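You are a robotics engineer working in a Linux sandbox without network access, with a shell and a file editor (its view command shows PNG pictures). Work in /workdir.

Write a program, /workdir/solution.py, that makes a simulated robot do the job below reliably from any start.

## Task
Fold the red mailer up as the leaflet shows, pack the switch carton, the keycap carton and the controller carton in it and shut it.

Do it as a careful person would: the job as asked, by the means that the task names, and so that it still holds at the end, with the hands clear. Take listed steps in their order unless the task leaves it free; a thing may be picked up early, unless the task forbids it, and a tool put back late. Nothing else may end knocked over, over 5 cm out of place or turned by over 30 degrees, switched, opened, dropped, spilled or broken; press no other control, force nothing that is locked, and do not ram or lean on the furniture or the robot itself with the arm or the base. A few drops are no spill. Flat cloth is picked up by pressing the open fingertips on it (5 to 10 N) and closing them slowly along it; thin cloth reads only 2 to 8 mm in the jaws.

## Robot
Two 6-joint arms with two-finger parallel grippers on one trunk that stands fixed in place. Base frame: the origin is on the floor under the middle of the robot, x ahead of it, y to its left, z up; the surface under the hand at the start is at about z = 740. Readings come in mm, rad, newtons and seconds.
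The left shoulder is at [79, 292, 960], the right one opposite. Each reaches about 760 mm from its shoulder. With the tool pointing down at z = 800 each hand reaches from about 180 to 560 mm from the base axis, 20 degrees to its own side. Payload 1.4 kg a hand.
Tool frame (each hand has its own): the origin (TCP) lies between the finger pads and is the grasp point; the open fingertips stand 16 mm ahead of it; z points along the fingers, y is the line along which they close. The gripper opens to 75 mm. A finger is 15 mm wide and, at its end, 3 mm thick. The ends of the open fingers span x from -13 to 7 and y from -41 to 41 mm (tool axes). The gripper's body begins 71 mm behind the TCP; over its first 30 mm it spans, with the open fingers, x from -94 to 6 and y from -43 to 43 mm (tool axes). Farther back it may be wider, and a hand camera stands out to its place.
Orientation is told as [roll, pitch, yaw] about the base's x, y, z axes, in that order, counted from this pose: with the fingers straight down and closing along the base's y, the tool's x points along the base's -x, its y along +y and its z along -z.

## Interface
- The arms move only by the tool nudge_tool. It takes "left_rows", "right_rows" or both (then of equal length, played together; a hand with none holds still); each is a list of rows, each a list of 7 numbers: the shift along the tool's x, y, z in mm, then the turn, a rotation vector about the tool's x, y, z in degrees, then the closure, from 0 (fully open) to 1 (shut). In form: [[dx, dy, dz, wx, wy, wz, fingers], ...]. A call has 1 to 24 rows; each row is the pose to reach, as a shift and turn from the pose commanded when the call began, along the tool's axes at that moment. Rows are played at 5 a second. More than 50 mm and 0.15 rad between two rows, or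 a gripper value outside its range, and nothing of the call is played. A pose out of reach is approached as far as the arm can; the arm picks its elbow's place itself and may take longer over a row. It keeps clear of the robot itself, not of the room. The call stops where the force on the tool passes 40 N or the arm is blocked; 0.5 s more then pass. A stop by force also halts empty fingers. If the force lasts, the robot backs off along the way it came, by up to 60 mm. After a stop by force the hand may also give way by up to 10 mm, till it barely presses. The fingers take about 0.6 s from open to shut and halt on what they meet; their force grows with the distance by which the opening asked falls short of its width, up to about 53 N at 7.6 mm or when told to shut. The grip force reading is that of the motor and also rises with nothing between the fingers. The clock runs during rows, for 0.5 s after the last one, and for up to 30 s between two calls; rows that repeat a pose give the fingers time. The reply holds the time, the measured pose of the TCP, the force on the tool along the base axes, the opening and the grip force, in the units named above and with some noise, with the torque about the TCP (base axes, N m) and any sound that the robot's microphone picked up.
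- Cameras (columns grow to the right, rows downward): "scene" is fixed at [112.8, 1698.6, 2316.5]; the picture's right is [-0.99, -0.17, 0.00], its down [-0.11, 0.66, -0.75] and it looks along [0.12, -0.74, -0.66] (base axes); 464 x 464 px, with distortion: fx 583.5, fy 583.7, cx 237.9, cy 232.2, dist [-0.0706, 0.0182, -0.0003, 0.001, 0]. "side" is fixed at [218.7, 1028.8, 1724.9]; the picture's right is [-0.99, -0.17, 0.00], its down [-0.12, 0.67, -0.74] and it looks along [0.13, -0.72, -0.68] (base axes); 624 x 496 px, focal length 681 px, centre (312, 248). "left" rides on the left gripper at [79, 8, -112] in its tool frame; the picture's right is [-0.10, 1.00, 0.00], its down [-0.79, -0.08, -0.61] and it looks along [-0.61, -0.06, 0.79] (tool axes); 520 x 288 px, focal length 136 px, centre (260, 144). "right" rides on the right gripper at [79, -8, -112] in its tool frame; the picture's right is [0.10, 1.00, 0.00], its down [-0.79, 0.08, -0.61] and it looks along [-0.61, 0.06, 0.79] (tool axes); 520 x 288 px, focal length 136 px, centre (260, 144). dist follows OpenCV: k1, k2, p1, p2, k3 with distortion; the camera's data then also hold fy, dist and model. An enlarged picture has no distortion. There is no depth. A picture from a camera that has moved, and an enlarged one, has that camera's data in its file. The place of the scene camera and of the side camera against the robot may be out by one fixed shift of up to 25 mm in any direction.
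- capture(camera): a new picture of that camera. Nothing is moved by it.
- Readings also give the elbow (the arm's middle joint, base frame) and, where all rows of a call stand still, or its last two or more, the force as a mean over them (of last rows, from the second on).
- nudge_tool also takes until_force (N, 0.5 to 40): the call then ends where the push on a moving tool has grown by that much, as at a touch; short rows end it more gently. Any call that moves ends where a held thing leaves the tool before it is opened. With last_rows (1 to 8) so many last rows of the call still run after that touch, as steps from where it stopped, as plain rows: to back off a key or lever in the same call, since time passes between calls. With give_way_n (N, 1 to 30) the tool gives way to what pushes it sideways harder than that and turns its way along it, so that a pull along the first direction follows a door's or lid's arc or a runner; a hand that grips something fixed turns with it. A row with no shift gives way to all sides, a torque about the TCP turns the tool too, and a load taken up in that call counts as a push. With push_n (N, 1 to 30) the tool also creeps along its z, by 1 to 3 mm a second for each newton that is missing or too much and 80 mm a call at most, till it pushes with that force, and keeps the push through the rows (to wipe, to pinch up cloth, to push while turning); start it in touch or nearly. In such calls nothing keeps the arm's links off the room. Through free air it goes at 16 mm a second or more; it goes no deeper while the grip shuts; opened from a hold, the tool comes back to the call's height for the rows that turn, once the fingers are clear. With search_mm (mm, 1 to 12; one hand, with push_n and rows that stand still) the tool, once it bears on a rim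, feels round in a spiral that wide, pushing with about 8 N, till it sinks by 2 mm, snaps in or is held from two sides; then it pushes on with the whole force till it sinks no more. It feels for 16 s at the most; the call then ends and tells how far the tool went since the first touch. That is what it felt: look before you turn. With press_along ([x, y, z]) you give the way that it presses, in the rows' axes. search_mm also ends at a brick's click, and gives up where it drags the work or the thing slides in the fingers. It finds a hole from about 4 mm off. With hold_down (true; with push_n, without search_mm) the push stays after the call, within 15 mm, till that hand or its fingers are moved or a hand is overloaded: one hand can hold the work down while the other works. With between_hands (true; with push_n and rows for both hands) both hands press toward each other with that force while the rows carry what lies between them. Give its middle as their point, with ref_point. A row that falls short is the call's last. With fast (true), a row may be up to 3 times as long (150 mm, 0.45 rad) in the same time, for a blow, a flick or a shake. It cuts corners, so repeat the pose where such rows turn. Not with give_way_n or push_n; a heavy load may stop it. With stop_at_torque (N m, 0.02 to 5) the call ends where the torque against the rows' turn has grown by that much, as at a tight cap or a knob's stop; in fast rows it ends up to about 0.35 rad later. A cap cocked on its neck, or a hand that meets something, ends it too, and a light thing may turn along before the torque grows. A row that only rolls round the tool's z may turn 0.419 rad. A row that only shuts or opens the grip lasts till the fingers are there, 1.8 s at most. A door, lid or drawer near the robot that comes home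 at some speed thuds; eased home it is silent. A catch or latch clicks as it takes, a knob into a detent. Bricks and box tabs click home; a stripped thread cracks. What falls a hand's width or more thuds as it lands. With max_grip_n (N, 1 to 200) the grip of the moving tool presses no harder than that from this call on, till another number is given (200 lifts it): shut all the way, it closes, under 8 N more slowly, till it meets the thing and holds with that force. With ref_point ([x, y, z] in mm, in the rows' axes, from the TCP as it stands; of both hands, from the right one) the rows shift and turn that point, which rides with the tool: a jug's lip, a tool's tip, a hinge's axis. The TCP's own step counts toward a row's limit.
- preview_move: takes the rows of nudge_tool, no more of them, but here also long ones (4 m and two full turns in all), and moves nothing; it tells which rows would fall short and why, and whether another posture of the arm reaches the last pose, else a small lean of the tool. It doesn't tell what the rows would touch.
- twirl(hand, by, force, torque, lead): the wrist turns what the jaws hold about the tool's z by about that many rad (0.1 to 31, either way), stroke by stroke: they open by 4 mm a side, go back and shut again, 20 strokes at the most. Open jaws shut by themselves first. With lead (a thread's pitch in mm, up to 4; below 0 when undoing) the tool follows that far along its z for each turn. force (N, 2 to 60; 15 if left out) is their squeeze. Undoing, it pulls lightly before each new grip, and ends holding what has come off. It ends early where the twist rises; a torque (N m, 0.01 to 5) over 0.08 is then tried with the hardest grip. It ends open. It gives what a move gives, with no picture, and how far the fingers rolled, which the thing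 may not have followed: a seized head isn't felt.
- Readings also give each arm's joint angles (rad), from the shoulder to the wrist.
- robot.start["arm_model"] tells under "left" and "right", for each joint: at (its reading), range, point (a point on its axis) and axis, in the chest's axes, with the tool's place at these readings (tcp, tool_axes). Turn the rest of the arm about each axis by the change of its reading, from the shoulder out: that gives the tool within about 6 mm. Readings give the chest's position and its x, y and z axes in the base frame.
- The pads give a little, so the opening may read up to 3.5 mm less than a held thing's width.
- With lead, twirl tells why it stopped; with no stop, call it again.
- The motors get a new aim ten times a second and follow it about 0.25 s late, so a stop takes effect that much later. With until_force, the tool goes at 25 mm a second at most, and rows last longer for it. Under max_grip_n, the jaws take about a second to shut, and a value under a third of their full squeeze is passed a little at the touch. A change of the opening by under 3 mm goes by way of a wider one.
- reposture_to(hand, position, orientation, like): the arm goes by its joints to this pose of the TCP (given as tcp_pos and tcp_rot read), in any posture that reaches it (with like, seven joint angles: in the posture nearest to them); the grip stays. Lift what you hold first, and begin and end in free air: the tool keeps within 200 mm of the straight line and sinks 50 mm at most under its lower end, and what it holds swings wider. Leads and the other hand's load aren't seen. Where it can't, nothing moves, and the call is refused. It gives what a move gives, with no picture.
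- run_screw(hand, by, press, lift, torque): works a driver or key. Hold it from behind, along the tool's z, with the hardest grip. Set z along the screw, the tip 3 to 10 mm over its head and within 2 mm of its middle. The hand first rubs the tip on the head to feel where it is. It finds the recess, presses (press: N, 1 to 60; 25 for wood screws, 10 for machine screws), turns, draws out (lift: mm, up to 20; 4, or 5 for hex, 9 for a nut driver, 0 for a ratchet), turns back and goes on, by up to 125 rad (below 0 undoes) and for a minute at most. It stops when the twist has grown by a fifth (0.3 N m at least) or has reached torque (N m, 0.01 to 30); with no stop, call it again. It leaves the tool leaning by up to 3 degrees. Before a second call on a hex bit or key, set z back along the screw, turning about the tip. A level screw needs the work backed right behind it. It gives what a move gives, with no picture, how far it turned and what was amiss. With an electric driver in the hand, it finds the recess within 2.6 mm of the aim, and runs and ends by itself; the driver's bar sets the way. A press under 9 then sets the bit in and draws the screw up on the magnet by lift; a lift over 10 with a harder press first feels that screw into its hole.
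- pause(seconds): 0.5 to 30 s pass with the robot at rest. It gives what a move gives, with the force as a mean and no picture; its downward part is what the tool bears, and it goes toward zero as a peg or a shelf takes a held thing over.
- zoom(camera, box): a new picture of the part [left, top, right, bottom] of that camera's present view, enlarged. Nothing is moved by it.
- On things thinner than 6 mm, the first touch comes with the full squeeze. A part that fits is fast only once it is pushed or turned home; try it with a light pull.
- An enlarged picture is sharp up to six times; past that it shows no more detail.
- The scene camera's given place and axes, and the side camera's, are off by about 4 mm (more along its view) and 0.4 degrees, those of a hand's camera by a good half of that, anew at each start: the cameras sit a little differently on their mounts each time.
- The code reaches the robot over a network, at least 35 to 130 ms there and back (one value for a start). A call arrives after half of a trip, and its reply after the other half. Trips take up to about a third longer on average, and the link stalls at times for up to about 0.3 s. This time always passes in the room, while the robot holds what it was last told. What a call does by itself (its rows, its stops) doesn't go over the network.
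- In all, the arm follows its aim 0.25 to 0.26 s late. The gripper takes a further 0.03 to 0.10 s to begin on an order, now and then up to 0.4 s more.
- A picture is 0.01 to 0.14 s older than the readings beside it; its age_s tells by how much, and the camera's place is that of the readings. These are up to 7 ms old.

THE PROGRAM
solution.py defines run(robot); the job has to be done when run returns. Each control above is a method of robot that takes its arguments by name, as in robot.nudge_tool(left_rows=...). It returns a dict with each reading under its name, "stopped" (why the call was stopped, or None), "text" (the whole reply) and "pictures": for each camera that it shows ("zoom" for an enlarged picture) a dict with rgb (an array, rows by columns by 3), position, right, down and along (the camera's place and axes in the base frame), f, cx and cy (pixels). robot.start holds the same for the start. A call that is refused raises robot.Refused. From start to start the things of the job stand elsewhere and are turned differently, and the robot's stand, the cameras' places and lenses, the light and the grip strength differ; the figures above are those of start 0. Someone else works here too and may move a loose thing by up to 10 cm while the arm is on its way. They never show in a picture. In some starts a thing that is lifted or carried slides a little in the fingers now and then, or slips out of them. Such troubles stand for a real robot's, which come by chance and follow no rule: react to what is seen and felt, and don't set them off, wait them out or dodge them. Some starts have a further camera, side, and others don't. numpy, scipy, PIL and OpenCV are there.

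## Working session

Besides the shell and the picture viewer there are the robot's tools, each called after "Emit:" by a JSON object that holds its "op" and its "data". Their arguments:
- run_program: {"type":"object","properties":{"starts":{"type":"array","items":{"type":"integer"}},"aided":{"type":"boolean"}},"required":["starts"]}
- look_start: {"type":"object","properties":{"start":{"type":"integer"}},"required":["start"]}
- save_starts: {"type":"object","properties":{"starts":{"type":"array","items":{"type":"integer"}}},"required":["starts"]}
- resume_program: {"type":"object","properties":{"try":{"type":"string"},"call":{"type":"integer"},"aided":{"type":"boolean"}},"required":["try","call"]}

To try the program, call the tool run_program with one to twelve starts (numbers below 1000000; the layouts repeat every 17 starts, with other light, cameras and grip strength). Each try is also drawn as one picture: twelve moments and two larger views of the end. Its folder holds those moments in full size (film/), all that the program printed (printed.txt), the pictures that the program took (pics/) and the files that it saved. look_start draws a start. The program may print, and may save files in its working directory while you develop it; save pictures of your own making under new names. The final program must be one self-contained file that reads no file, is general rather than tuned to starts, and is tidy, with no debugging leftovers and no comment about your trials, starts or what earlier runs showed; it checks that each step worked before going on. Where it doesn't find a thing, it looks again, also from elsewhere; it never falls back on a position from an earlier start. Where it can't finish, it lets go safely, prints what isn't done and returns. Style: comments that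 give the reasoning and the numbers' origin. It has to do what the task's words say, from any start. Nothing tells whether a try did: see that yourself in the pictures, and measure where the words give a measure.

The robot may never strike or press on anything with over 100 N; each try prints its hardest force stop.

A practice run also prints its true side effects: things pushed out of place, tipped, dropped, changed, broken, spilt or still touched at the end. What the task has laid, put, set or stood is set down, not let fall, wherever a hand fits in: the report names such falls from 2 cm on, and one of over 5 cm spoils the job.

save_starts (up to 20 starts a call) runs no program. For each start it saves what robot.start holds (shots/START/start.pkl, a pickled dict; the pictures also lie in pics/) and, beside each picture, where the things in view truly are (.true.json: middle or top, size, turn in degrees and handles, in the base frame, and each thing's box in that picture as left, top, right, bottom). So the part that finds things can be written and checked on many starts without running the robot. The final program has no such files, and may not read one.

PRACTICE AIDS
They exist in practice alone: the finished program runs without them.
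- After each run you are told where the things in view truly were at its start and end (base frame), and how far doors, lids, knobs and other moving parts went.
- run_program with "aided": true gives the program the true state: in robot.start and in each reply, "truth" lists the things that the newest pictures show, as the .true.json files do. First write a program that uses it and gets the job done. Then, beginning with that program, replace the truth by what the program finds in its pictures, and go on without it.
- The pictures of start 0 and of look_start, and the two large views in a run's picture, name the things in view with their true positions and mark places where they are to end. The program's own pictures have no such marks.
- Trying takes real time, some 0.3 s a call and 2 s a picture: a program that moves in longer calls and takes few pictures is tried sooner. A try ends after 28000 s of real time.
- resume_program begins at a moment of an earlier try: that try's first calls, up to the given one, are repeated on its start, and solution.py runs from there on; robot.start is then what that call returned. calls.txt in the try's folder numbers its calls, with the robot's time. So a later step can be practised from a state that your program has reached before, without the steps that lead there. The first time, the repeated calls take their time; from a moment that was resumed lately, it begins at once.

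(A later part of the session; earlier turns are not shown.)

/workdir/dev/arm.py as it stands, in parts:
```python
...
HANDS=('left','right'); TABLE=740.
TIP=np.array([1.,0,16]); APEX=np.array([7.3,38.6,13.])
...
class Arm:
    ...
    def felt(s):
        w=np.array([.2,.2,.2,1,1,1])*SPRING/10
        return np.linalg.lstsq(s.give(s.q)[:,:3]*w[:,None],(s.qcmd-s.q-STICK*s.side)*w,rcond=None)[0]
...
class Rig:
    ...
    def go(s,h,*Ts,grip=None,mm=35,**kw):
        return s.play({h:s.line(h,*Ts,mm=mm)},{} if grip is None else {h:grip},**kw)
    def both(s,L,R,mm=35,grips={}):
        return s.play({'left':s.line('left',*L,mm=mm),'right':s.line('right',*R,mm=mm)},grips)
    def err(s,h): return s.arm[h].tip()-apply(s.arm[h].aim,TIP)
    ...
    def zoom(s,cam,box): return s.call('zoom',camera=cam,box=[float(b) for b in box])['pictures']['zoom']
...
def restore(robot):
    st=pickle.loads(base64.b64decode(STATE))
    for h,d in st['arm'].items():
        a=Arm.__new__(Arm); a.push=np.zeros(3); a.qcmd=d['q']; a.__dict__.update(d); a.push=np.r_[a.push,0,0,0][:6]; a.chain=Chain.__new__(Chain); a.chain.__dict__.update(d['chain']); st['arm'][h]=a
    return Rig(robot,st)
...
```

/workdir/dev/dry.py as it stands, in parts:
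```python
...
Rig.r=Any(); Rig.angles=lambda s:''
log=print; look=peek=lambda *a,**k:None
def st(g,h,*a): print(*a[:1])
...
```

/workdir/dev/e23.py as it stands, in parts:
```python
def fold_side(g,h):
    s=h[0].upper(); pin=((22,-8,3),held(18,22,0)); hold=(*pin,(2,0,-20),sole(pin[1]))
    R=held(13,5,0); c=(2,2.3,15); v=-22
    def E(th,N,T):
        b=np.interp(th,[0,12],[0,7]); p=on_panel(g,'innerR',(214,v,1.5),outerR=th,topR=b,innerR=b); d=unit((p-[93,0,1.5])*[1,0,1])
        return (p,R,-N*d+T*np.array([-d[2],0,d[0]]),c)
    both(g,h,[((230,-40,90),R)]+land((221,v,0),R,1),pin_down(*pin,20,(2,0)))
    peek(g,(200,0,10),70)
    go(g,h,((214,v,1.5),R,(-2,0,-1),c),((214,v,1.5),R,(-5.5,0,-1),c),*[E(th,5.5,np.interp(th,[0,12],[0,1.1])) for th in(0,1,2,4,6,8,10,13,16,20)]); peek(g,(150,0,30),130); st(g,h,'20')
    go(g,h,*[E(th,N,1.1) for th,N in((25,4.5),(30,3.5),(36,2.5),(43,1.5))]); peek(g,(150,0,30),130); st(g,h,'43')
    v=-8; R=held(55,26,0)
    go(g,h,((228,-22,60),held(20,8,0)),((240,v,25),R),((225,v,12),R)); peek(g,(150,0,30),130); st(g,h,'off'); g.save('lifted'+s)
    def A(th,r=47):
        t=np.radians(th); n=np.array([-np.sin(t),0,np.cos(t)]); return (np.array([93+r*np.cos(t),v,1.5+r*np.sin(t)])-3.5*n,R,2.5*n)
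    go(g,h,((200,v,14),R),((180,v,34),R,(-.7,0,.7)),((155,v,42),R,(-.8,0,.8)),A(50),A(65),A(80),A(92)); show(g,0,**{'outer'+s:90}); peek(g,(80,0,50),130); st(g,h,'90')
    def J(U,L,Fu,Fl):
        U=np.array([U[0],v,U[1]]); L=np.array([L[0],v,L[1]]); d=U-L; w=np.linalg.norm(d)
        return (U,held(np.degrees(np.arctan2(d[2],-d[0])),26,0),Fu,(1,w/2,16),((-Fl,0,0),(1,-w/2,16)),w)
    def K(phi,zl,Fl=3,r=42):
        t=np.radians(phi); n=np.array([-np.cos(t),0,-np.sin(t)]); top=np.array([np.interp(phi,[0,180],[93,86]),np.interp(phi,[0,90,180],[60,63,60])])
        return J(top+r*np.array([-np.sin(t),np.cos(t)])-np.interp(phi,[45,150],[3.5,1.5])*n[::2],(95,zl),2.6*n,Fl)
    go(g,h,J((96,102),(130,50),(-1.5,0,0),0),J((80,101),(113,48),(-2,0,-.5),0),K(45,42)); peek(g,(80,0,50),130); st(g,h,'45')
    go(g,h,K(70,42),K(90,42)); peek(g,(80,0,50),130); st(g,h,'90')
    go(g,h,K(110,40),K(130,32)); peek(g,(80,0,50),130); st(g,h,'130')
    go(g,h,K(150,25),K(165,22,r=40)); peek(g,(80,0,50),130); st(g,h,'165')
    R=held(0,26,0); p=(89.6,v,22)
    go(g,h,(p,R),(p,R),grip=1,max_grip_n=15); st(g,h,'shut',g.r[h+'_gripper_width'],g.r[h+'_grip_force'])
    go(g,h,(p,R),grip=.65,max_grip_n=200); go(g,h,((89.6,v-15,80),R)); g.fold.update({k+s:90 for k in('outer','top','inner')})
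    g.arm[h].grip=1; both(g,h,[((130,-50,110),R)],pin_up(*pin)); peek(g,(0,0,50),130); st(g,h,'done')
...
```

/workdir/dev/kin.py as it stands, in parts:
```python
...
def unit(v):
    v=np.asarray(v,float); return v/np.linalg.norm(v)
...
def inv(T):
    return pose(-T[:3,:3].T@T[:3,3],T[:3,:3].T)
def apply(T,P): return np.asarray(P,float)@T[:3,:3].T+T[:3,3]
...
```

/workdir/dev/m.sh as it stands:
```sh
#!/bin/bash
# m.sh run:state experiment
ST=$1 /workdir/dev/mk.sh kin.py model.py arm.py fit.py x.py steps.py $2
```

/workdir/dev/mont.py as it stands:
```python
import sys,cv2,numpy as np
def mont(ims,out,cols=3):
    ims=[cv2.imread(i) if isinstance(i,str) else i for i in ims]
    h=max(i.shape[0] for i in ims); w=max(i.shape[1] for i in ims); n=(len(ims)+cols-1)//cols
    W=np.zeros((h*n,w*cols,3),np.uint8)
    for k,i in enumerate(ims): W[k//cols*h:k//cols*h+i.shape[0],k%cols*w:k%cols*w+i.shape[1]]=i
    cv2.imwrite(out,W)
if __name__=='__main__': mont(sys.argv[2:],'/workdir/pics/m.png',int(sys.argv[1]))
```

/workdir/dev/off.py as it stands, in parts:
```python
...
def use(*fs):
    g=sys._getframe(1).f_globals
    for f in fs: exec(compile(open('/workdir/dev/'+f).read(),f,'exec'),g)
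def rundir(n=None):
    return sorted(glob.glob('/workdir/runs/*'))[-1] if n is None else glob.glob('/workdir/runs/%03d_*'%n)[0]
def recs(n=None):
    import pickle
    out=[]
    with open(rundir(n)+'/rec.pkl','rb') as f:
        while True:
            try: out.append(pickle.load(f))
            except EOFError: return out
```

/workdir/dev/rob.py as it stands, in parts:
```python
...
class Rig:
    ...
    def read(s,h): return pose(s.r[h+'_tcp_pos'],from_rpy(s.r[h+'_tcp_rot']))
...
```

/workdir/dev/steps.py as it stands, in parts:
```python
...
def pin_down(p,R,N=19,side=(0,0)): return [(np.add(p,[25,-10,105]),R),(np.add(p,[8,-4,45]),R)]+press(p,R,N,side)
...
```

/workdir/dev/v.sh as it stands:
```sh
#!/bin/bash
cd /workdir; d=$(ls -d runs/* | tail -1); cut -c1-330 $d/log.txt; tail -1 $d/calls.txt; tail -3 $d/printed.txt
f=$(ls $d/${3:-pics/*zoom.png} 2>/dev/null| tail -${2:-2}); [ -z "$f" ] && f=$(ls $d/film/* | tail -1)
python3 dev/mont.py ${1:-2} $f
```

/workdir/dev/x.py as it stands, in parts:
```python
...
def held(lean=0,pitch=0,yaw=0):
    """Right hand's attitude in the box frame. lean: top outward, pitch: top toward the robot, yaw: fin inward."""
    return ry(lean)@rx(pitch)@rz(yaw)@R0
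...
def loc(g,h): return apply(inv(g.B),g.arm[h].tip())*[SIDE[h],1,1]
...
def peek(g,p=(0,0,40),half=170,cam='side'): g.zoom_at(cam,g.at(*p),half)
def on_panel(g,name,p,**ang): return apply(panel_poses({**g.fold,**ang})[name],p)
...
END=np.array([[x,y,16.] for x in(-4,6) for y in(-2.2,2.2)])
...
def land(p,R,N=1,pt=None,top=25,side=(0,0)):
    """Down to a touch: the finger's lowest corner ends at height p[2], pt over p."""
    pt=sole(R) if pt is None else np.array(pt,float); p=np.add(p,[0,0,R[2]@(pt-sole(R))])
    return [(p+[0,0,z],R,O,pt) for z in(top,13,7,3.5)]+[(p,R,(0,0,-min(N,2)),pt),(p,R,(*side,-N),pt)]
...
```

View /workdir/pics/m.png

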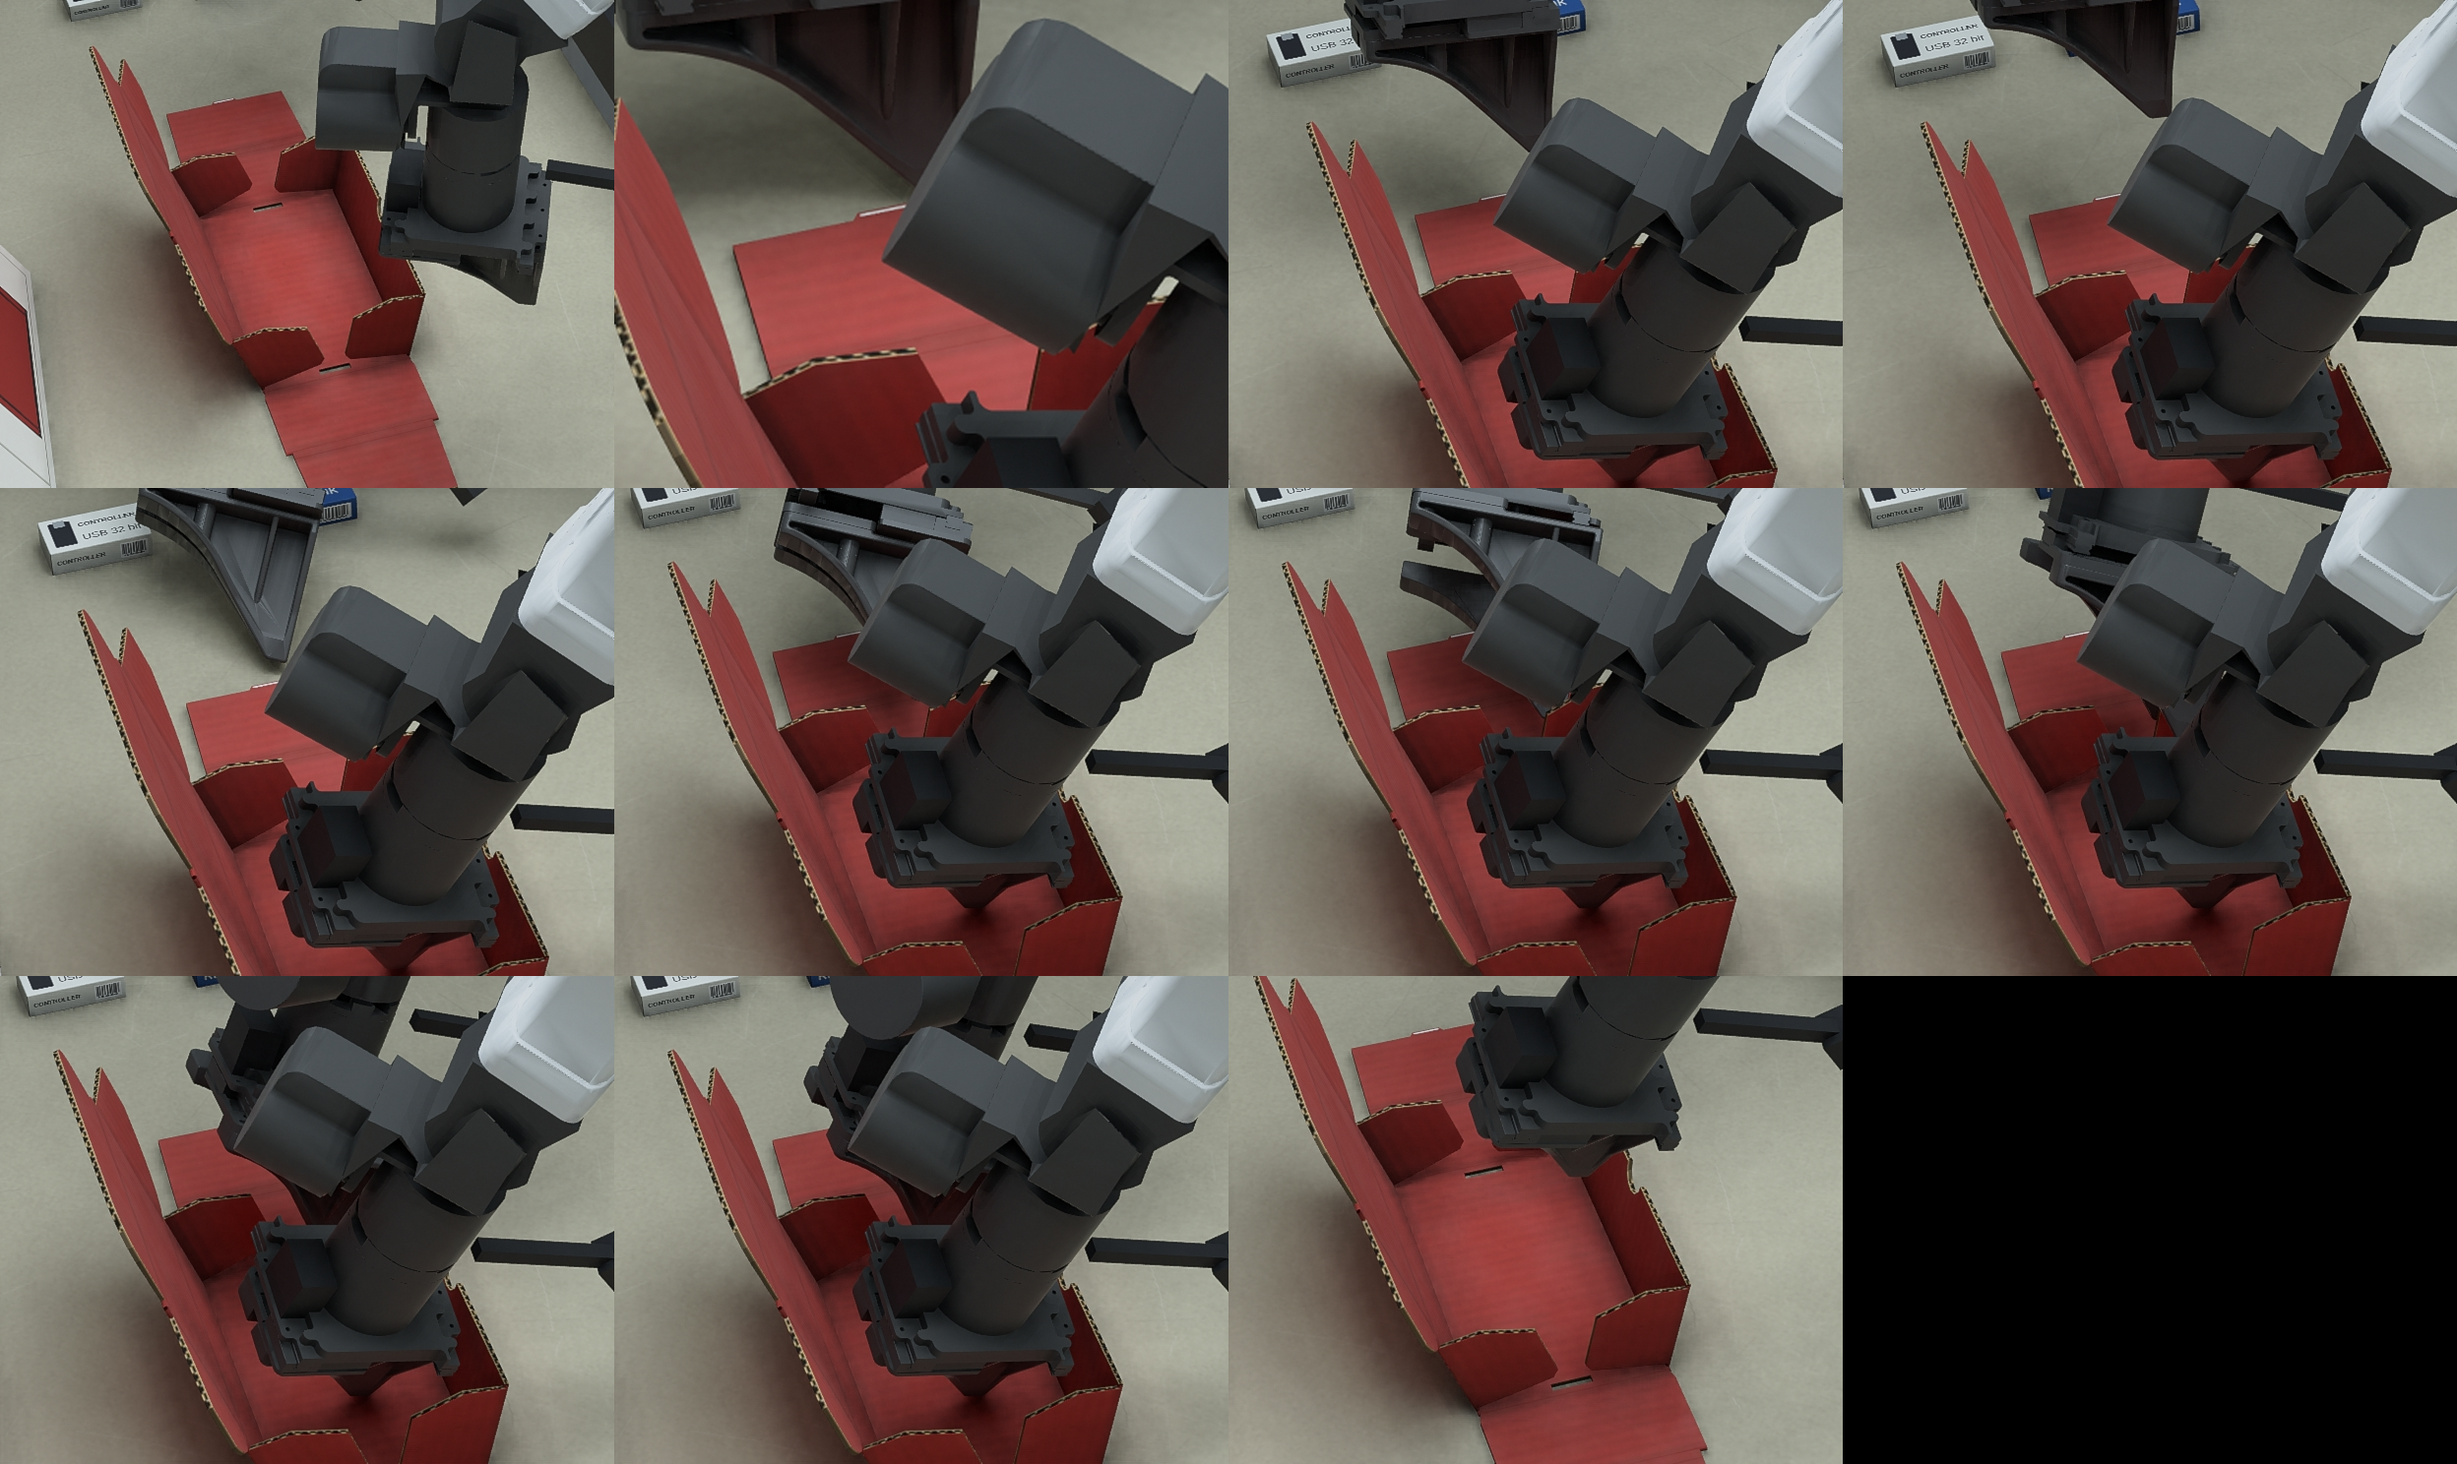

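```bash
cd /workdir/dev; cat off.py; grep -n "214" e*.py | cut -c1-260 | head; cat > t.py <<'E'
from off import *
use('kin.py','model.py','arm.py','fit.py','x.py')
st=pickle.load(open(rundir(45)+'/st_ears.pkl','rb')); B=st['B']
for e in recs(46)[:4]:
    if e['kind']=='move':
        for h in HANDS:
            T=inv(B)@e['true'][h]; A=inv(B)@e['aim'][h]; print(h,apply(T,END).round(1).tolist(),apply(A,TIP).round(1))
E
python3 t.py
```

```text
import sys,glob,os; sys.path.insert(0,'/workdir/dev')
from mont import mont
def use(*fs):
    g=sys._getframe(1).f_globals
    for f in fs: exec(compile(open('/workdir/dev/'+f).read(),f,'exec'),g)
def rundir(n=None):
    return sorted(glob.glob('/workdir/runs/*'))[-1] if n is None else glob.glob('/workdir/runs/%03d_*'%n)[0]
def recs(n=None):
    import pickle
    out=[]
    with open(rundir(n)+'/rec.pkl','rb') as f:
        while True:
            try: out.append(pickle.load(f))
            except EOFError: return out
e23.py:5:        b=np.interp(th,[0,12],[0,7]); p=on_panel(g,'innerR',(214,v,1.5),outerR=th,topR=b,innerR=b); d=unit((p-[93,0,1.5])*[1,0,1])
e23.py:9:    go(g,h,((214,v,1.5),R,(-2,0,-1),c),((214,v,1.5),R,(-5.5,0,-1),c),*[E(th,5.5,np.interp(th,[0,12],[0,1.1])) for th in(0,1,2,4,6,8,10,13,16,20)]); peek(g,(150,0,30),130); st(g,h,'20')
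e4.py:15:    for u,z in [(218,-2),(214,-2),(210,-2),(206,-2),(202,-2),(202,2),(202,6),(202,10),(200,15),(198,20),(195,30),(185,40),(170,45),(150,45)]:
left [[-24.9, -4.6, 3.3], [-29.1, -4.6, 2.1], [-23.8, -13.9, -0.1], [-28.1, -13.9, -1.4]] [-20.5  -3.4   5.5]
right [[221.3, -15.0, 1.1], [217.0, -14.9, 2.1], [221.1, -24.9, 0.3], [216.8, -24.9, 1.3]] [219.  -17.    0.9]
left [[-26.0, -5.3, 2.6], [-30.2, -5.3, 1.3], [-24.9, -14.6, -0.8], [-29.2, -14.7, -2.1]] [-20.5  -3.4   5.5]
right [[182.1, -15.2, 57.0], [177.9, -15.2, 58.4], [181.9, -25.1, 56.1], [177.7, -25.2, 57.5]] [202.2 -20.9  54.4]
left [[-26.0, -5.3, 2.6], [-30.2, -5.3, 1.3], [-24.9, -14.6, -0.8], [-29.2, -14.7, -2.1]] [-20.5  -3.4   5.5]
right [[166.2, -15.4, 93.1], [161.9, -15.4, 94.3], [166.0, -25.3, 92.3], [161.8, -25.4, 93.4]] [172.5 -20.9  91.9]
left [[-26.0, -5.3, 2.6], [-30.2, -5.3, 1.3], [-24.9, -14.6, -0.8], [-29.2, -14.7, -2.1]] [-20.5  -3.4   5.5]
right [[227.5, -5.6, 10.1], [224.9, -5.6, 13.7], [223.8, -14.6, 7.6], [221.3, -14.6, 11.2]] [225.  -8.  12.]
```

```bash
cd /workdir/dev; cat > e24.py <<'E'
def run(robot):
    g=restore(robot); g.fold.update(front=78,back=70); h='right'; pin=((22,-8,3),held(18,22,0)); v=-20
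    both(g,h,[((230,-40,90),held(0,0,0))],pin_down(*pin,20,(2,0)))
    for lean,yaw,N in((13,0,5.5),(4,0,5.5),(-5,0,5.5),(-5,0,8),(-5,0,3.5),(-15,0,5.5),(0,-80,5.5),(-12,-80,5.5),(-12,-80,3.5),(-22,-80,5.5)):
        R=held(lean,0,yaw); c=(1,2.4,14) if yaw==0 else (6,0,14)
        def E(th,N,T):
            b=np.interp(th,[0,12],[0,6]); p=on_panel(g,'innerR',(214,v,2),outerR=th,topR=b,innerR=b); d=unit((p-[93,0,1.5])*[1,0,1])
            return (p,R,-N*d+T*np.array([-d[2],0,d[0]]),c)
        go(g,h,*land((219,v,0),R,1,pt=c),((214,v,2),R,(-2,0,-1),c),((214,v,2),R,(-N,0,-1),c)); out=[loc(g,h),felt(g,h)]
        go(g,h,*[E(th,N,np.interp(th,[0,12],[0,1.1])) for th in(0,0,1,2,3)]); out+=[loc(g,h)]
        go(g,h,*[E(th,N,np.interp(th,[0,12],[0,1.1])) for th in(4,6,8,10)]); peek(g,(180,0,20),60); out+=[loc(g,h),felt(g,h)]
        log(lean,yaw,N,*out)
        go(g,h,E(8,0,0),((228,v,35),R))
    st(g,h,'end')
E
python3 dry.py 45:ears e24.py; ./m.sh 45:ears e24.py
```

```text
   [11 rows] r.tip-table -1@8
   [5 rows] r.tip-table -1@0
13 0 5.5 [215.87175254 -20.00529537  -0.4648094 ] [-5.43052168e+00  2.50626026e-04 -1.01206171e+00] [215.41127021 -19.98749708   8.96151121] [211.21890134 -19.99830934  30.51369166] [-5.48245584e+00  1.95785668e-04 -5.63376177e-01]
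4 0 5.5 [ 2.16219871e+02 -2.00059733e+01 -1.39580988e-01] [-5.43659405e+00  1.92217142e-03 -1.00412770e+00] [215.75814127 -19.98802369   9.28705377] [211.56656935 -19.99886315  30.84146467] [-5.48932048e+00  1.70092835e-03 -5.56065839e-01]
-5 0 5.5 [216.49350234 -20.01637906   0.2326599 ] [-5.44507370e+00  3.03165755e-03 -9.97975513e-01] [216.03005653 -19.99808243   9.65942232] [211.8356451  -20.01011831  31.21561802] [-5.49834848e+00  2.63942152e-03 -5.50517631e-01]
-5 0 8 [216.49350194 -20.01637756   0.2326582 ] [-7.92528333e+00  4.12398725e-03 -9.97246075e-01] [216.03005653 -19.99808243   9.65942232] [211.8356451  -20.01011831  31.21561802] [-7.88507417e+00  4.03468054e-03 -1.20289877e+00]
-5 0 3.5 [216.4934637  -20.0162222    0.23284166] [-3.46090601e+00  2.15779117e-03 -9.98559068e-01] [216.03005653 -19.99808243   9.65942232] [211.8356451  -20.01011831  31.21561802] [-3.58896794e+00  1.52321430e-03 -2.86127176e-02]
-15 0 5.5 [216.80012778 -19.95925441   0.68555552] [-5.45650424e+00  3.56719597e-03 -9.93888888e-01] [216.33485767 -19.93989552  10.11212936] [212.14225779 -19.95228526  31.66946583] [-5.51015744e+00  3.00177088e-03 -5.46911474e-01]
0 -80 5.5 [ 2.18905331e+02 -1.91270049e+01  2.33854240e-02] [-5.42675081  0.00865919 -1.01507771] [218.44569671 -19.11344314   9.45023218] [214.25516246 -19.13142201  31.00554586] [-5.4849491   0.00704262 -0.56405503]
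-12 -80 5.5 [219.14773842 -19.14495968   1.08894348] [-5.45248111  0.00855406 -1.00297212] [218.68648877 -19.1310776   10.51624943] [214.49650018 -19.14974578  32.07498558] [-5.51180306  0.00657269 -0.55433312]
-12 -80 3.5 [219.14771229 -19.14483709   1.08907761] [-3.46093314  0.00711945 -1.00203371] [218.68648877 -19.1310776   10.51624943] [214.49650018 -19.14974578  32.07498558] [-3.60198621e+00  2.75142743e-03 -3.08731888e-02]
-22 -80 5.5 [219.28405131 -19.10143171   2.0004663 ] [-5.4768541   0.00720706 -1.00094963] [218.82081785 -19.08552594  11.42764134] [214.62873137 -19.09485666  32.98686376] [-5.53631832e+00  4.88575990e-03 -5.53585271e-01]
end
```

Emit:
{"op": "resume_program", "data": {"try": "045_start3", "call": 157, "aided": true}}

```text
start 3: the program ran to its end; ended at 458 s after 51 calls; force stops 0; side effects: spares box is still touched; picture: runs/047_start3/film.png
truly, at the start (base frame, mm): red mailer middle [313.0, 25.0, 741.0], turned -89.0 degrees; switch carton middle [493.0, 246.0, 749.0], turned -125.0 degrees; red mailer inside top [317.0, 25.0, 743.0], turned -89.0 degrees; keycap carton middle [352.0, -318.0, 748.0], turned -103.0 degrees; controller carton middle [471.0, -212.0, 748.0], turned -173.0 degrees; red mailer right inner wall middle [317.0, -161.0, 741.0], turned to -0.0 degrees (shut 90.0, open 0.0); red mailer right wall top middle [316.0, -130.0, 741.0], turned to -0.0 degrees (shut 90.0, open 0.0); red mailer right outer wall middle [316.0, -97.0, 741.0], turned to -0.0 degrees (shut 90.0, open 0.0); red mailer right back ear middle [394.0, -85.0, 741.0], turned to 0.0 degrees (shut 90.0, open 0.0); red mailer right front ear middle [236.0, -89.0, 741.0], turned to -0.0 degrees (shut 90.0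, open 0.0); red mailer left front ear middle [231.0, 135.0, 741.0], turned to -0.0 degrees (shut 90.0, open 0.0); red mailer front wall middle [232.0, 23.0, 741.0], turned to 0.0 degrees (shut 90.0, open 0.0); red mailer right lid wing middle [475.0, -74.0, 741.0], turned to 0.0 degrees (shut 90.0, open 0.0); red mailer left outer wall middle [309.0, 147.0, 741.0], turned to -0.0 degrees (shut 90.0, open 0.0); red mailer left wall top middle [309.0, 180.0, 741.0], turned to -0.0 degrees (shut 90.0, open 0.0); red mailer left inner wall middle [308.0, 211.0, 741.0], turned to -0.0 degrees (shut 90.0, open 0.0)
truly, at the end (base frame, mm): red mailer middle [426.0, 2.0, 741.0], turned -91.0 degrees; switch carton middle [425.0, 371.0, 749.0], turned 180.0 degrees; red mailer inside top [430.0, 2.0, 743.0], turned -91.0 degrees; keycap carton middle [367.0, -370.0, 748.0], turned -180.0 degrees; controller carton middle [479.0, -371.0, 748.0], turned -180.0 degrees; red mailer front wall middle [368.0, 3.0, 770.0], turned to 78.3 degrees (shut 90.0, open 0.0); red mailer right inner wall middle [422.0, -185.0, 742.0], turned to -0.0 degrees (shut 90.0, open 0.0); red mailer left front ear middle [392.0, 93.0, 773.0], turned to 89.2 degrees (shut 90.0, open 0.0); red mailer back wall middle [487.0, 1.0, 769.0], turned to 70.5 degrees (shut 90.0, open 0.0); red mailer left back ear middle [467.0, 93.0, 775.0], turned to 84.7 degrees (shut 90.0, open 0.0); red mailer right wall top middle [423.0, -153.0, 742.0], turned to -0.1 degrees (shut 90.0, open 0.0); red mailer left outer wall middle [428.0, 124.0, 742.0], turned to 0.0 degrees (shut 90.0, open 0.0); red mailer right outer wall middle [423.0, -121.0, 742.0], turned to 0.1 degrees (shut 90.0, open 0.0); red mailer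 right front ear middle [389.0, -87.0, 773.0], turned to 90.8 degrees (shut 90.0, open 0.0); red mailer right back ear middle [463.0, -91.0, 775.0], turned to 85.6 degrees (shut 90.0, open 0.0); red mailer lid middle [512.0, 0.0, 844.0], turned to 0.9 degrees (shut 90.0, open 0.0)
truly, parts that move: red mailer right inner wall turns from 90 (shut) to 0 (open) degrees: -0 at the start, -0 to 13.1 on the way, -0 at the end; red mailer right wall top turns from 90 (shut) to 0 (open) degrees: -0 at the start, -0.1 to 13.4 on the way, -0.1 at the end; red mailer right outer wall turns from 90 (shut) to 0 (open) degrees: -0 at the start, -0 to 8.1 on the way, 0.1 at the end; red mailer right back ear turns from 90 (shut) to 0 (open) degrees: 0 at the start, 0 to 85.7 on the way, 85.6 at the end; red mailer right front ear turns from 90 (shut) to 0 (open) degrees: -0 at the start, -0 to 90.9 on the way, 90.8 at the end; red mailer left front ear turns from 90 (shut) to 0 (open) degrees: -0 at the start, -0 to 89.3 on the way, 89.2 at the end; red mailer front wall turns from 90 (shut) to 0 (open) degrees: 0 at the start, 0 to 78.3 on the way, 78.3 at the end; red mailer right lid wing turns from 90 (shut) to 0 (open) degrees: 0 at the start, 0 to 8.4 on the way, 8.4 at the end
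```

```bash
cd /workdir/dev; ./v.sh 5 10
```

```text
13 0 5.5 [212.5, -20.2, 1.7] [-4.7, 0.0, -1.7] [199.5, -22.8, 11.4] [187.8, -17.3, 34.7] [-0.7, -0.1, 0.1]
4 0 5.5 [213.3, -20.8, 0.7] [-4.8, 0.1, -1.3] [212.4, -20.3, 9.7] [207.2, -21.2, 30.4] [-4.7, 0.2, -0.2]
-5 0 5.5 [213.6, -21.0, 0.8] [-4.8, 0.3, -1.4] [212.3, -20.5, 9.8] [207.5, -20.9, 31.4] [-4.7, 0.1, -0.6]
-5 0 8 [212.1, -19.6, 1.0] [-7.1, 0.1, -1.4] [211.4, -19.9, 8.9] [205.2, -19.5, 31.2] [-6.9, -0.0, -1.2]
-5 0 3.5 [213.5, -19.4, 1.0] [-2.8, 0.1, -1.5] [212.8, -20.0, 9.4] [208.6, -20.2, 31.3] [-3.0, 0.1, -0.0]
-15 0 5.5 [213.4, -21.0, 0.4] [-4.8, 0.2, -1.0] [213.2, -20.1, 9.0] [207.0, -20.6, 30.9] [-4.7, 0.2, -0.5]
0 -80 5.5 [215.9, -20.0, 0.7] [-4.7, 0.1, -1.1] [215.8, -19.7, 10.1] [189.8, -18.0, 35.6] [-0.4, -0.1, 0.4]
-12 -80 5.5 [217.4, -20.9, 1.3] [-4.9, 0.3, -1.1] [216.2, -20.5, 9.8] [210.9, -20.6, 32.9] [-4.9, 0.1, -0.8]
-12 -80 3.5 [217.4, -20.2, 1.5] [-3.0, 0.1, -1.1] [216.2, -19.5, 10.1] [212.4, -19.6, 32.3] [-3.2, 0.1, -0.1]
-22 -80 5.5 [216.8, -19.6, 2.9] [-4.7, 0.3, -1.6] [216.6, -19.1, 11.0] [210.6, -19.5, 33.5] [-4.7, 0.2, -1.0]
end [229.6, -22.7, 34.9] F [-0.2, 0.3, -0.1] back=70 front=78 bearL=84 fearL=89 lid=0 bearR=85 fearR=90 | 426 2 741 y-91 t0
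208 458.2 s nudge_tool
```

```bash
cd /workdir/dev; sed -i "s/^log=print;/log=lambda *a:None;/" dry.py; sed -i 's/R=held(13,5,0); c=(2,2.3,15); v=-22/R=held(-8,0,0); c=(1,2.4,14); v=-20/; s/land((221,v,0),R,1)/land((220,v,0),R,1,pt=c)/; s/(214,v,1.5)/(214,v,2)/g; s/-5.5,0,-1/-4.5,0,-1/; s/E(th,5.5,/E(th,4.5,/; s/((25,4.5),(30,3.5)/((25,4),(30,3.3)/; s/pin=((22,-8,3),held(18,22,0))/pin=((26,-2,3),held(18,20,0))/' e23.py; sed -i "s/peek(g,(200,0,10),70)/pass/; s/peek(g,(80,0,50),130)/peek(g,(80,0,50),130,'scene')/g; s/peek(g,(150,0,30),130)/peek(g,(150,0,30),130,'scene')/g" e23.py; python3 dry.py 45:ears e23.py; ./m.sh 45:ears e23.py
```

```text
start
   [17 rows] l.fin-lid -1@11, l.fin-wingL 1@12, l.rail-lid 6@12, l.rail-wingL 4@12, l.m5-tuck 8@12
20
43
off
save liftedR t+ 11.400000000000002
   [1 rows] l.fin-lid -1@0, l.fin-wingL 1@0, l.rail-lid 6@0, l.rail-wingL 4@0, l.m5-tuck 8@0
90
45
90
   [5 rows] r.fin-fearR -1@4
130
   [2 rows] r.fin-fearR -1@0
165
   [2 rows] r.fin-fearR -1@0
shut
   [9 rows] l.fin-lid -1@0, l.fin-wingL 1@0, l.rail-lid 6@0, l.rail-wingL 4@0, l.m5-tuck 8@0
done
save sideR t+ 27.499999999999996
```

Emit:
{"op": "resume_program", "data": {"try": "045_start3", "call": 157, "aided": true}}

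```text
start 3: the program ran to its end; ended at 410 s after 26 calls; force stops 0; side effects: none; picture: runs/048_start3/film.png
truly, at the start (base frame, mm): red mailer middle [313.0, 25.0, 741.0], turned -89.0 degrees; switch carton middle [493.0, 246.0, 749.0], turned -125.0 degrees; red mailer inside top [317.0, 25.0, 743.0], turned -89.0 degrees; keycap carton middle [352.0, -318.0, 748.0], turned -103.0 degrees; controller carton middle [471.0, -212.0, 748.0], turned -173.0 degrees; red mailer right inner wall middle [317.0, -161.0, 741.0], turned to -0.0 degrees (shut 90.0, open 0.0); red mailer right wall top middle [316.0, -130.0, 741.0], turned to -0.0 degrees (shut 90.0, open 0.0); red mailer right outer wall middle [316.0, -97.0, 741.0], turned to -0.0 degrees (shut 90.0, open 0.0); red mailer right back ear middle [394.0, -85.0, 741.0], turned to 0.0 degrees (shut 90.0, open 0.0); red mailer right front ear middle [236.0, -89.0, 741.0], turned to -0.0 degrees (shut 90.0, open 0.0); red mailer left front ear middle [231.0, 135.0, 741.0], turned to -0.0 degrees (shut 90.0, open 0.0); red mailer front wall middle [232.0, 23.0, 741.0], turned to 0.0 degrees (shut 90.0, open 0.0); red mailer right lid wing middle [475.0, -74.0, 741.0], turned to 0.0 degrees (shut 90.0, open 0.0); red mailer left outer wall middle [309.0, 147.0, 741.0], turned to -0.0 degrees (shut 90.0, open 0.0); red mailer left wall top middle [309.0, 180.0, 741.0], turned to -0.0 degrees (shut 90.0, open 0.0); red mailer left inner wall middle [308.0, 211.0, 741.0], turned to -0.0 degrees (shut 90.0, open 0.0)
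truly, at the end (base frame, mm): red mailer middle [425.0, 1.0, 741.0], turned -91.0 degrees; switch carton middle [425.0, 371.0, 749.0], turned 180.0 degrees; red mailer inside top [429.0, 1.0, 743.0], turned -91.0 degrees; keycap carton middle [367.0, -370.0, 748.0], turned -180.0 degrees; controller carton middle [479.0, -371.0, 748.0], turned -180.0 degrees; red mailer right front ear middle [388.0, -88.0, 773.0], turned to 90.0 degrees (shut 90.0, open 0.0); red mailer left front ear middle [392.0, 92.0, 773.0], turned to 89.3 degrees (shut 90.0, open 0.0); red mailer right inner wall middle [422.0, -186.0, 742.0], turned to 0.0 degrees (shut 90.0, open 0.0); red mailer right wall top middle [422.0, -154.0, 742.0], turned to -0.1 degrees (shut 90.0, open 0.0); red mailer left wall top middle [428.0, 156.0, 742.0], turned to 0.0 degrees (shut 90.0, open 0.0); red mailer left inner wall middle [429.0, 187.0, 742.0], turned to -0.0 degrees (shut 90.0, open 0.0); red mailer right outer wall middle [423.0, -122.0, 742.0], turned to 0.4 degrees (shut 90.0, open 0.0); red mailer left outer wall middle [428.0, 123.0, 742.0], turned to 0.0 degrees (shut 90.0, open 0.0); red mailer right back ear middle [463.0, -92.0, 775.0], turned to 85.7 degrees (shut 90.0, open 0.0); red mailer left back ear middle [467.0, 92.0, 775.0], turned to 84.8 degrees (shut 90.0, open 0.0); red mailer right lid wing middle [507.0, -104.0, 845.0], turned to 8.4 degrees (shut 90.0, open 0.0)
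truly, parts that move: red mailer right inner wall turns from 90 (shut) to 0 (open) degrees: -0 at the start, -0 to 0.1 on the way, 0 at the end; red mailer right wall top turns from 90 (shut) to 0 (open) degrees: -0 at the start, -0.1 to -0 on the way, -0.1 at the end; red mailer right outer wall turns from 90 (shut) to 0 (open) degrees: -0 at the start, -0 to 0.4 on the way, 0.4 at the end; red mailer right back ear turns from 90 (shut) to 0 (open) degrees: 0 at the start, 0 to 85.7 on the way, 85.7 at the end; red mailer right front ear turns from 90 (shut) to 0 (open) degrees: -0 at the start, -0 to 98.6 on the way, 90 at the end; red mailer left front ear turns from 90 (shut) to 0 (open) degrees: -0 at the start, -0 to 89.3 on the way, 89.3 at the end; red mailer front wall turns from 90 (shut) to 0 (open) degrees: 0 at the start, 0 to 78.3 on the way, 77.7 at the end; red mailer right lid wing turns from 90 (shut) to 0 (open) degrees: 0 at the start, 0 to 8.4 on the way, 8.4 at the end
```

```bash
cd /workdir/dev; ./v.sh 5 10
```

```text
start [173.0, -102.1, 109.2] F [0.0, 0.1, 0.6] bearL=84 fearL=89 bearR=85 fearR=90 wingR=8 | 425 1 741 y-91 t0
20 [179.6, -15.4, 52.0] F [-0.6, -0.1, 0.2] back=70 front=78 bearL=84 fearL=89 bearR=85 fearR=90 | 425 1 741 y-91 t0
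43 [161.0, -19.1, 89.9] F [0.4, 0.2, 0.5] back=70 front=78 bearL=84 fearL=89 bearR=85 fearR=90 wingR=8 | 425 1 741 y-91 t0
off [224.7, -9.8, 10.8] F [0.1, 0.2, 0.3] back=70 front=78 bearL=84 fearL=89 lid=1 fearR=90 | 425 1 741 y-91 t0
== saved liftedR call 165 t 390.2
90 [89.0, -12.7, 53.4] F [-1.3, 0.6, -1.2] back=70 front=78 bearL=84 fearL=89 bearR=85 fearR=93 wingR=8 | 425 1 741 y-91 t0
45 [71.5, -19.1, 65.4] F [-0.5, 0.1, -0.2] back=70 front=78 bearL=84 fearL=89 bearR=85 fearR=98 wingR=8 | 425 1 741 y-91 t0
90 [64.2, -17.4, 50.0] F [-0.3, 0.1, -0.1] back=70 front=77 bearL=84 fearL=89 bearR=85 fearR=96 wingR=8 | 425 1 741 y-91 t0
130 [70.7, -13.3, 29.8] F [-0.1, 0.2, -0.1] back=70 front=77 bearL=84 fearL=89 bearR=85 fearR=90 wingR=8 | 425 1 741 y-91 t0
165 [82.9, -10.8, 19.1] F [0.1, -0.1, 0.8] back=70 front=77 bearL=84 fearL=89 bearR=85 fearR=90 wingR=8 | 425 1 741 y-91 t0
shut 8.9 0.0 [91.5, -10.0, 18.4] F [0.1, -0.6, 1.8] back=70 front=77 bearL=84 fearL=89 bearR=85 fearR=90 wingR=8 | 425 1 741 y-91 t0
done [130.2, -50.2, 109.6] F [-0.0, -0.1, 0.2] back=70 front=77 bearL=84 fearL=89 lid=0 bearR=85 fearR=90 | 425 1 741 y-91 t0
look l [429.1, 1.2] -91.07 {'front': 67, 'back': 70} 208 0.49 0.19 T: bearL=84 fearL=89 bearR=85 fearR=90 wingR=8 | 425 1 741 y-91 t0
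look r [428.7, 0.7] -90.86 {'front': 64, 'back': 71} 204 0.49 0.22 T: bearL=84 fearL=89 bearR=85 fearR=90 wingR=8 | 425 1 741 y-91 t0
== saved sideR call 183 t 409.6
183 410.1 s capture
```

View /workdir/pics/m.png

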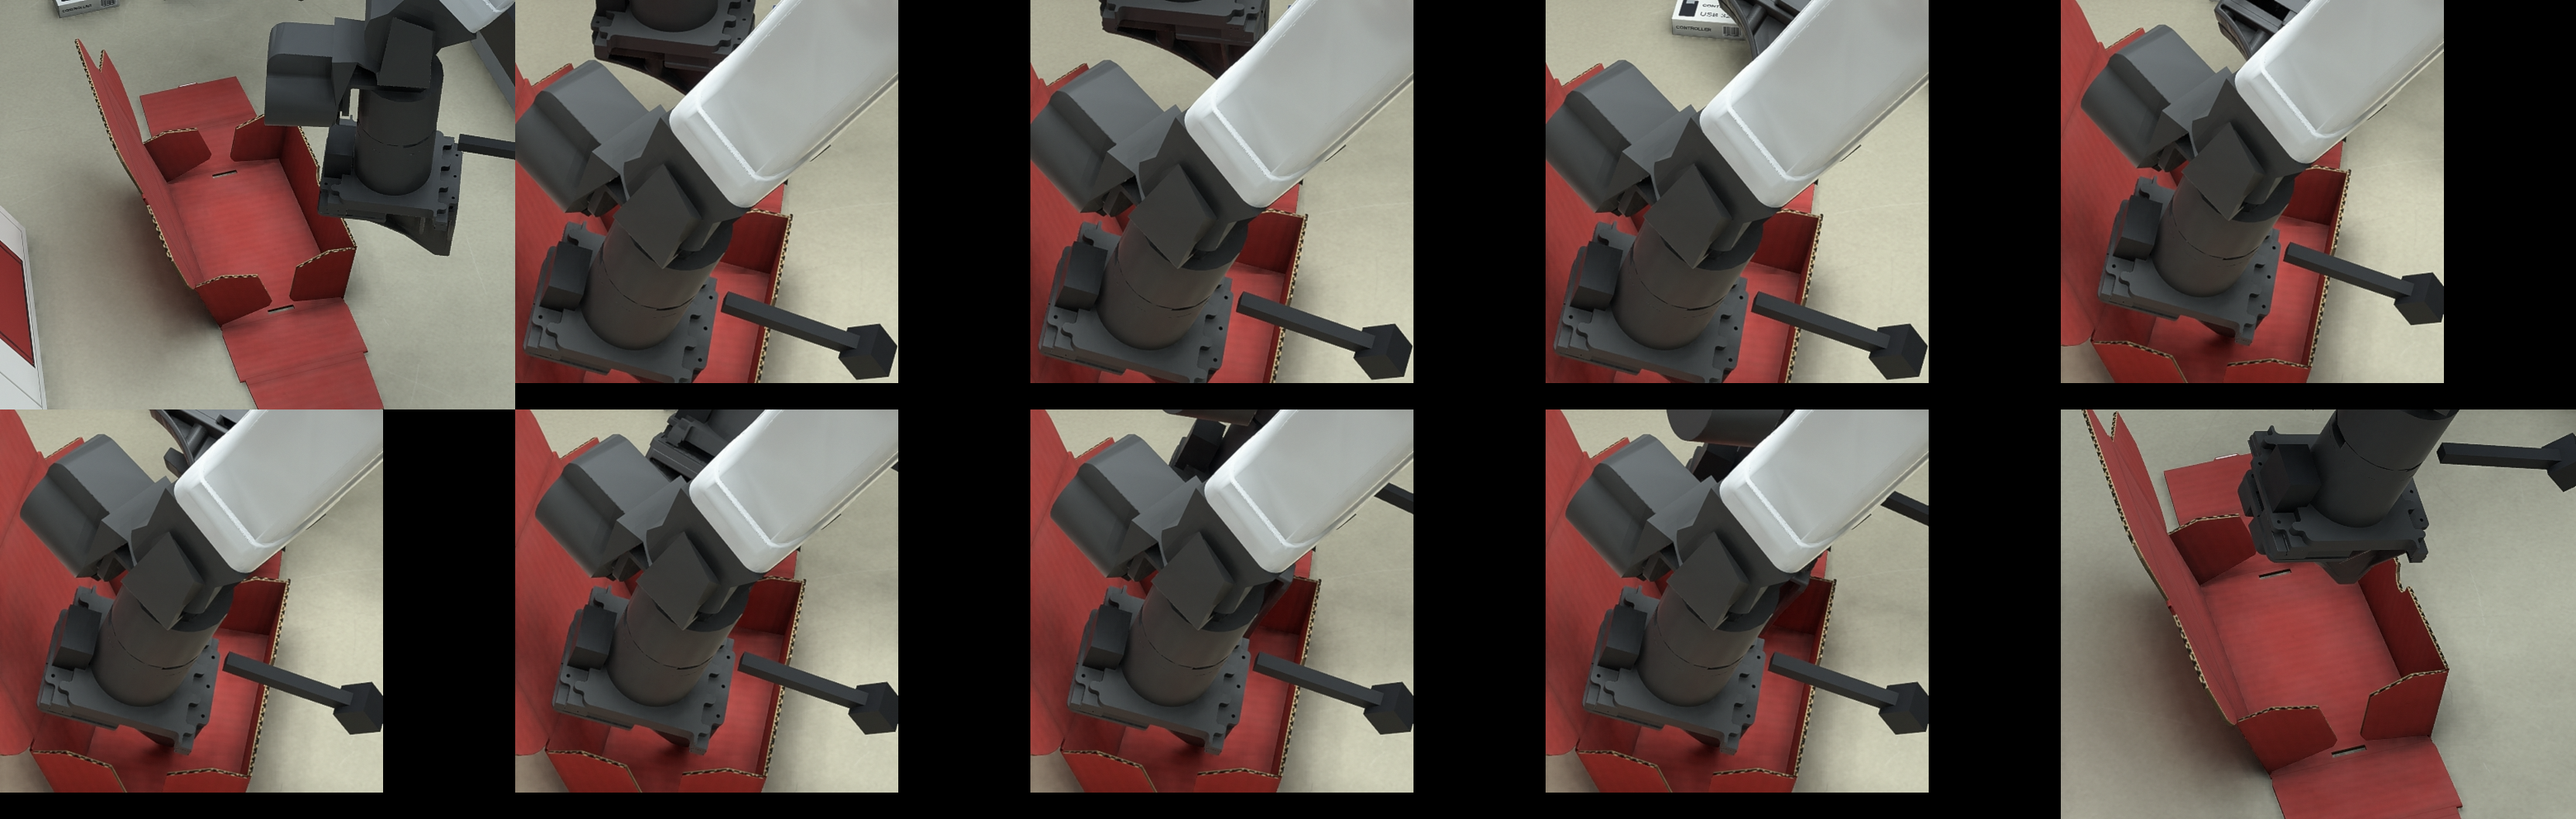

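```bash
cd /workdir/dev; python3 - <<'E'
s=open('e23.py').read()
s=s.replace("((214,v,2),R,(-4.5,0,-1),c),*[E(th,4.5,np.interp(th,[0,12],[0,1.1])) for th in(0,1,2","((214,v,2),R,(-4.5,0,-1),c)); st(g,h,'caught')\n    go(g,h,*[E(th,4.5,np.interp(th,[0,12],[0,1.1])) for th in(0,0,1,2")
s=s.replace("pin=((26,-2,3),held(18,20,0))","pin=((24,-8,3),held(18,22,0))")
s=s.replace("st(g,h,'20')","st(g,h,'20')\n    if np.linalg.norm(g.err(h))>16: return")
s=s.replace(",'scene')",")").replace("peek(g,(80,0,50),130)","g.zoom(h,[160,60,360,200])").replace("peek(g,(150,0,30),130)","g.zoom(h,[160,60,360,200])")
open('e23.py','w').write(s)
E
./m.sh 45:ears e23.py
```

```text
(no output)
```

Emit:
{"op": "resume_program", "data": {"try": "045_start3", "call": 157, "aided": true}}

```text
start 3: the program ran to its end; ended at 411 s after 27 calls; force stops 0; side effects: none; picture: runs/049_start3/film.png
truly, at the start (base frame, mm): red mailer middle [313.0, 25.0, 741.0], turned -89.0 degrees; switch carton middle [493.0, 246.0, 749.0], turned -125.0 degrees; red mailer inside top [317.0, 25.0, 743.0], turned -89.0 degrees; keycap carton middle [352.0, -318.0, 748.0], turned -103.0 degrees; controller carton middle [471.0, -212.0, 748.0], turned -173.0 degrees; red mailer right inner wall middle [317.0, -161.0, 741.0], turned to -0.0 degrees (shut 90.0, open 0.0); red mailer right wall top middle [316.0, -130.0, 741.0], turned to -0.0 degrees (shut 90.0, open 0.0); red mailer right outer wall middle [316.0, -97.0, 741.0], turned to -0.0 degrees (shut 90.0, open 0.0); red mailer right back ear middle [394.0, -85.0, 741.0], turned to 0.0 degrees (shut 90.0, open 0.0); red mailer right front ear middle [236.0, -89.0, 741.0], turned to -0.0 degrees (shut 90.0, open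 0.0); red mailer left front ear middle [231.0, 135.0, 741.0], turned to -0.0 degrees (shut 90.0, open 0.0); red mailer front wall middle [232.0, 23.0, 741.0], turned to 0.0 degrees (shut 90.0, open 0.0); red mailer right lid wing middle [475.0, -74.0, 741.0], turned to 0.0 degrees (shut 90.0, open 0.0); red mailer left outer wall middle [309.0, 147.0, 741.0], turned to -0.0 degrees (shut 90.0, open 0.0); red mailer left wall top middle [309.0, 180.0, 741.0], turned to -0.0 degrees (shut 90.0, open 0.0); red mailer left inner wall middle [308.0, 211.0, 741.0], turned to -0.0 degrees (shut 90.0, open 0.0)
truly, at the end (base frame, mm): red mailer middle [426.0, 2.0, 741.0], turned -91.0 degrees; switch carton middle [425.0, 371.0, 749.0], turned 180.0 degrees; red mailer inside top [430.0, 2.0, 743.0], turned -91.0 degrees; keycap carton middle [367.0, -370.0, 748.0], turned -180.0 degrees; controller carton middle [479.0, -371.0, 748.0], turned -180.0 degrees; red mailer right wall top middle [424.0, -125.0, 792.0], turned to 32.9 degrees (shut 90.0, open 0.0); red mailer right inner wall middle [424.0, -102.0, 811.0], turned to 58.7 degrees (shut 90.0, open 0.0); red mailer right front ear middle [387.0, -88.0, 774.0], turned to 88.2 degrees (shut 90.0, open 0.0); red mailer left front ear middle [389.0, 93.0, 774.0], turned to 89.2 degrees (shut 90.0, open 0.0); red mailer right outer wall middle [424.0, -108.0, 765.0], turned to 54.5 degrees (shut 90.0, open 0.0); red mailer left wall top middle [428.0, 157.0, 742.0], turned to -0.0 degrees (shut 90.0, open 0.0); red mailer left inner wall middle [428.0, 188.0, 742.0], turned to -0.0 degrees (shut 90.0, open 0.0); red mailer left outer wall middle [427.0, 125.0, 742.0], turned to 0.5 degrees (shut 90.0, open 0.0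); red mailer right back ear middle [465.0, -90.0, 775.0], turned to 85.7 degrees (shut 90.0, open 0.0); red mailer left back ear middle [467.0, 93.0, 775.0], turned to 84.7 degrees (shut 90.0, open 0.0); red mailer front wall middle [366.0, 3.0, 769.0], turned to 73.5 degrees (shut 90.0, open 0.0)
truly, parts that move: red mailer right inner wall turns from 90 (shut) to 0 (open) degrees: -0 at the start, -0 to 108.6 on the way, 58.7 at the end; red mailer right wall top turns from 90 (shut) to 0 (open) degrees: -0 at the start, -0.1 to 65.3 on the way, 32.9 at the end; red mailer right outer wall turns from 90 (shut) to 0 (open) degrees: -0 at the start, -0 to 96.5 on the way, 54.5 at the end; red mailer right back ear turns from 90 (shut) to 0 (open) degrees: 0 at the start, 0 to 114.6 on the way, 85.7 at the end; red mailer right front ear turns from 90 (shut) to 0 (open) degrees: -0 at the start, -0 to 123.8 on the way, 88.2 at the end; red mailer left front ear turns from 90 (shut) to 0 (open) degrees: -0 at the start, -0 to 89.3 on the way, 89.2 at the end; red mailer front wall turns from 90 (shut) to 0 (open) degrees: 0 at the start, 0 to 78.3 on the way, 73.5 at the end; red mailer right lid wing turns from 90 (shut) to 0 (open) degrees: 0 at the start, 0 to 8.4 on the way, 8.4 at the end
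```

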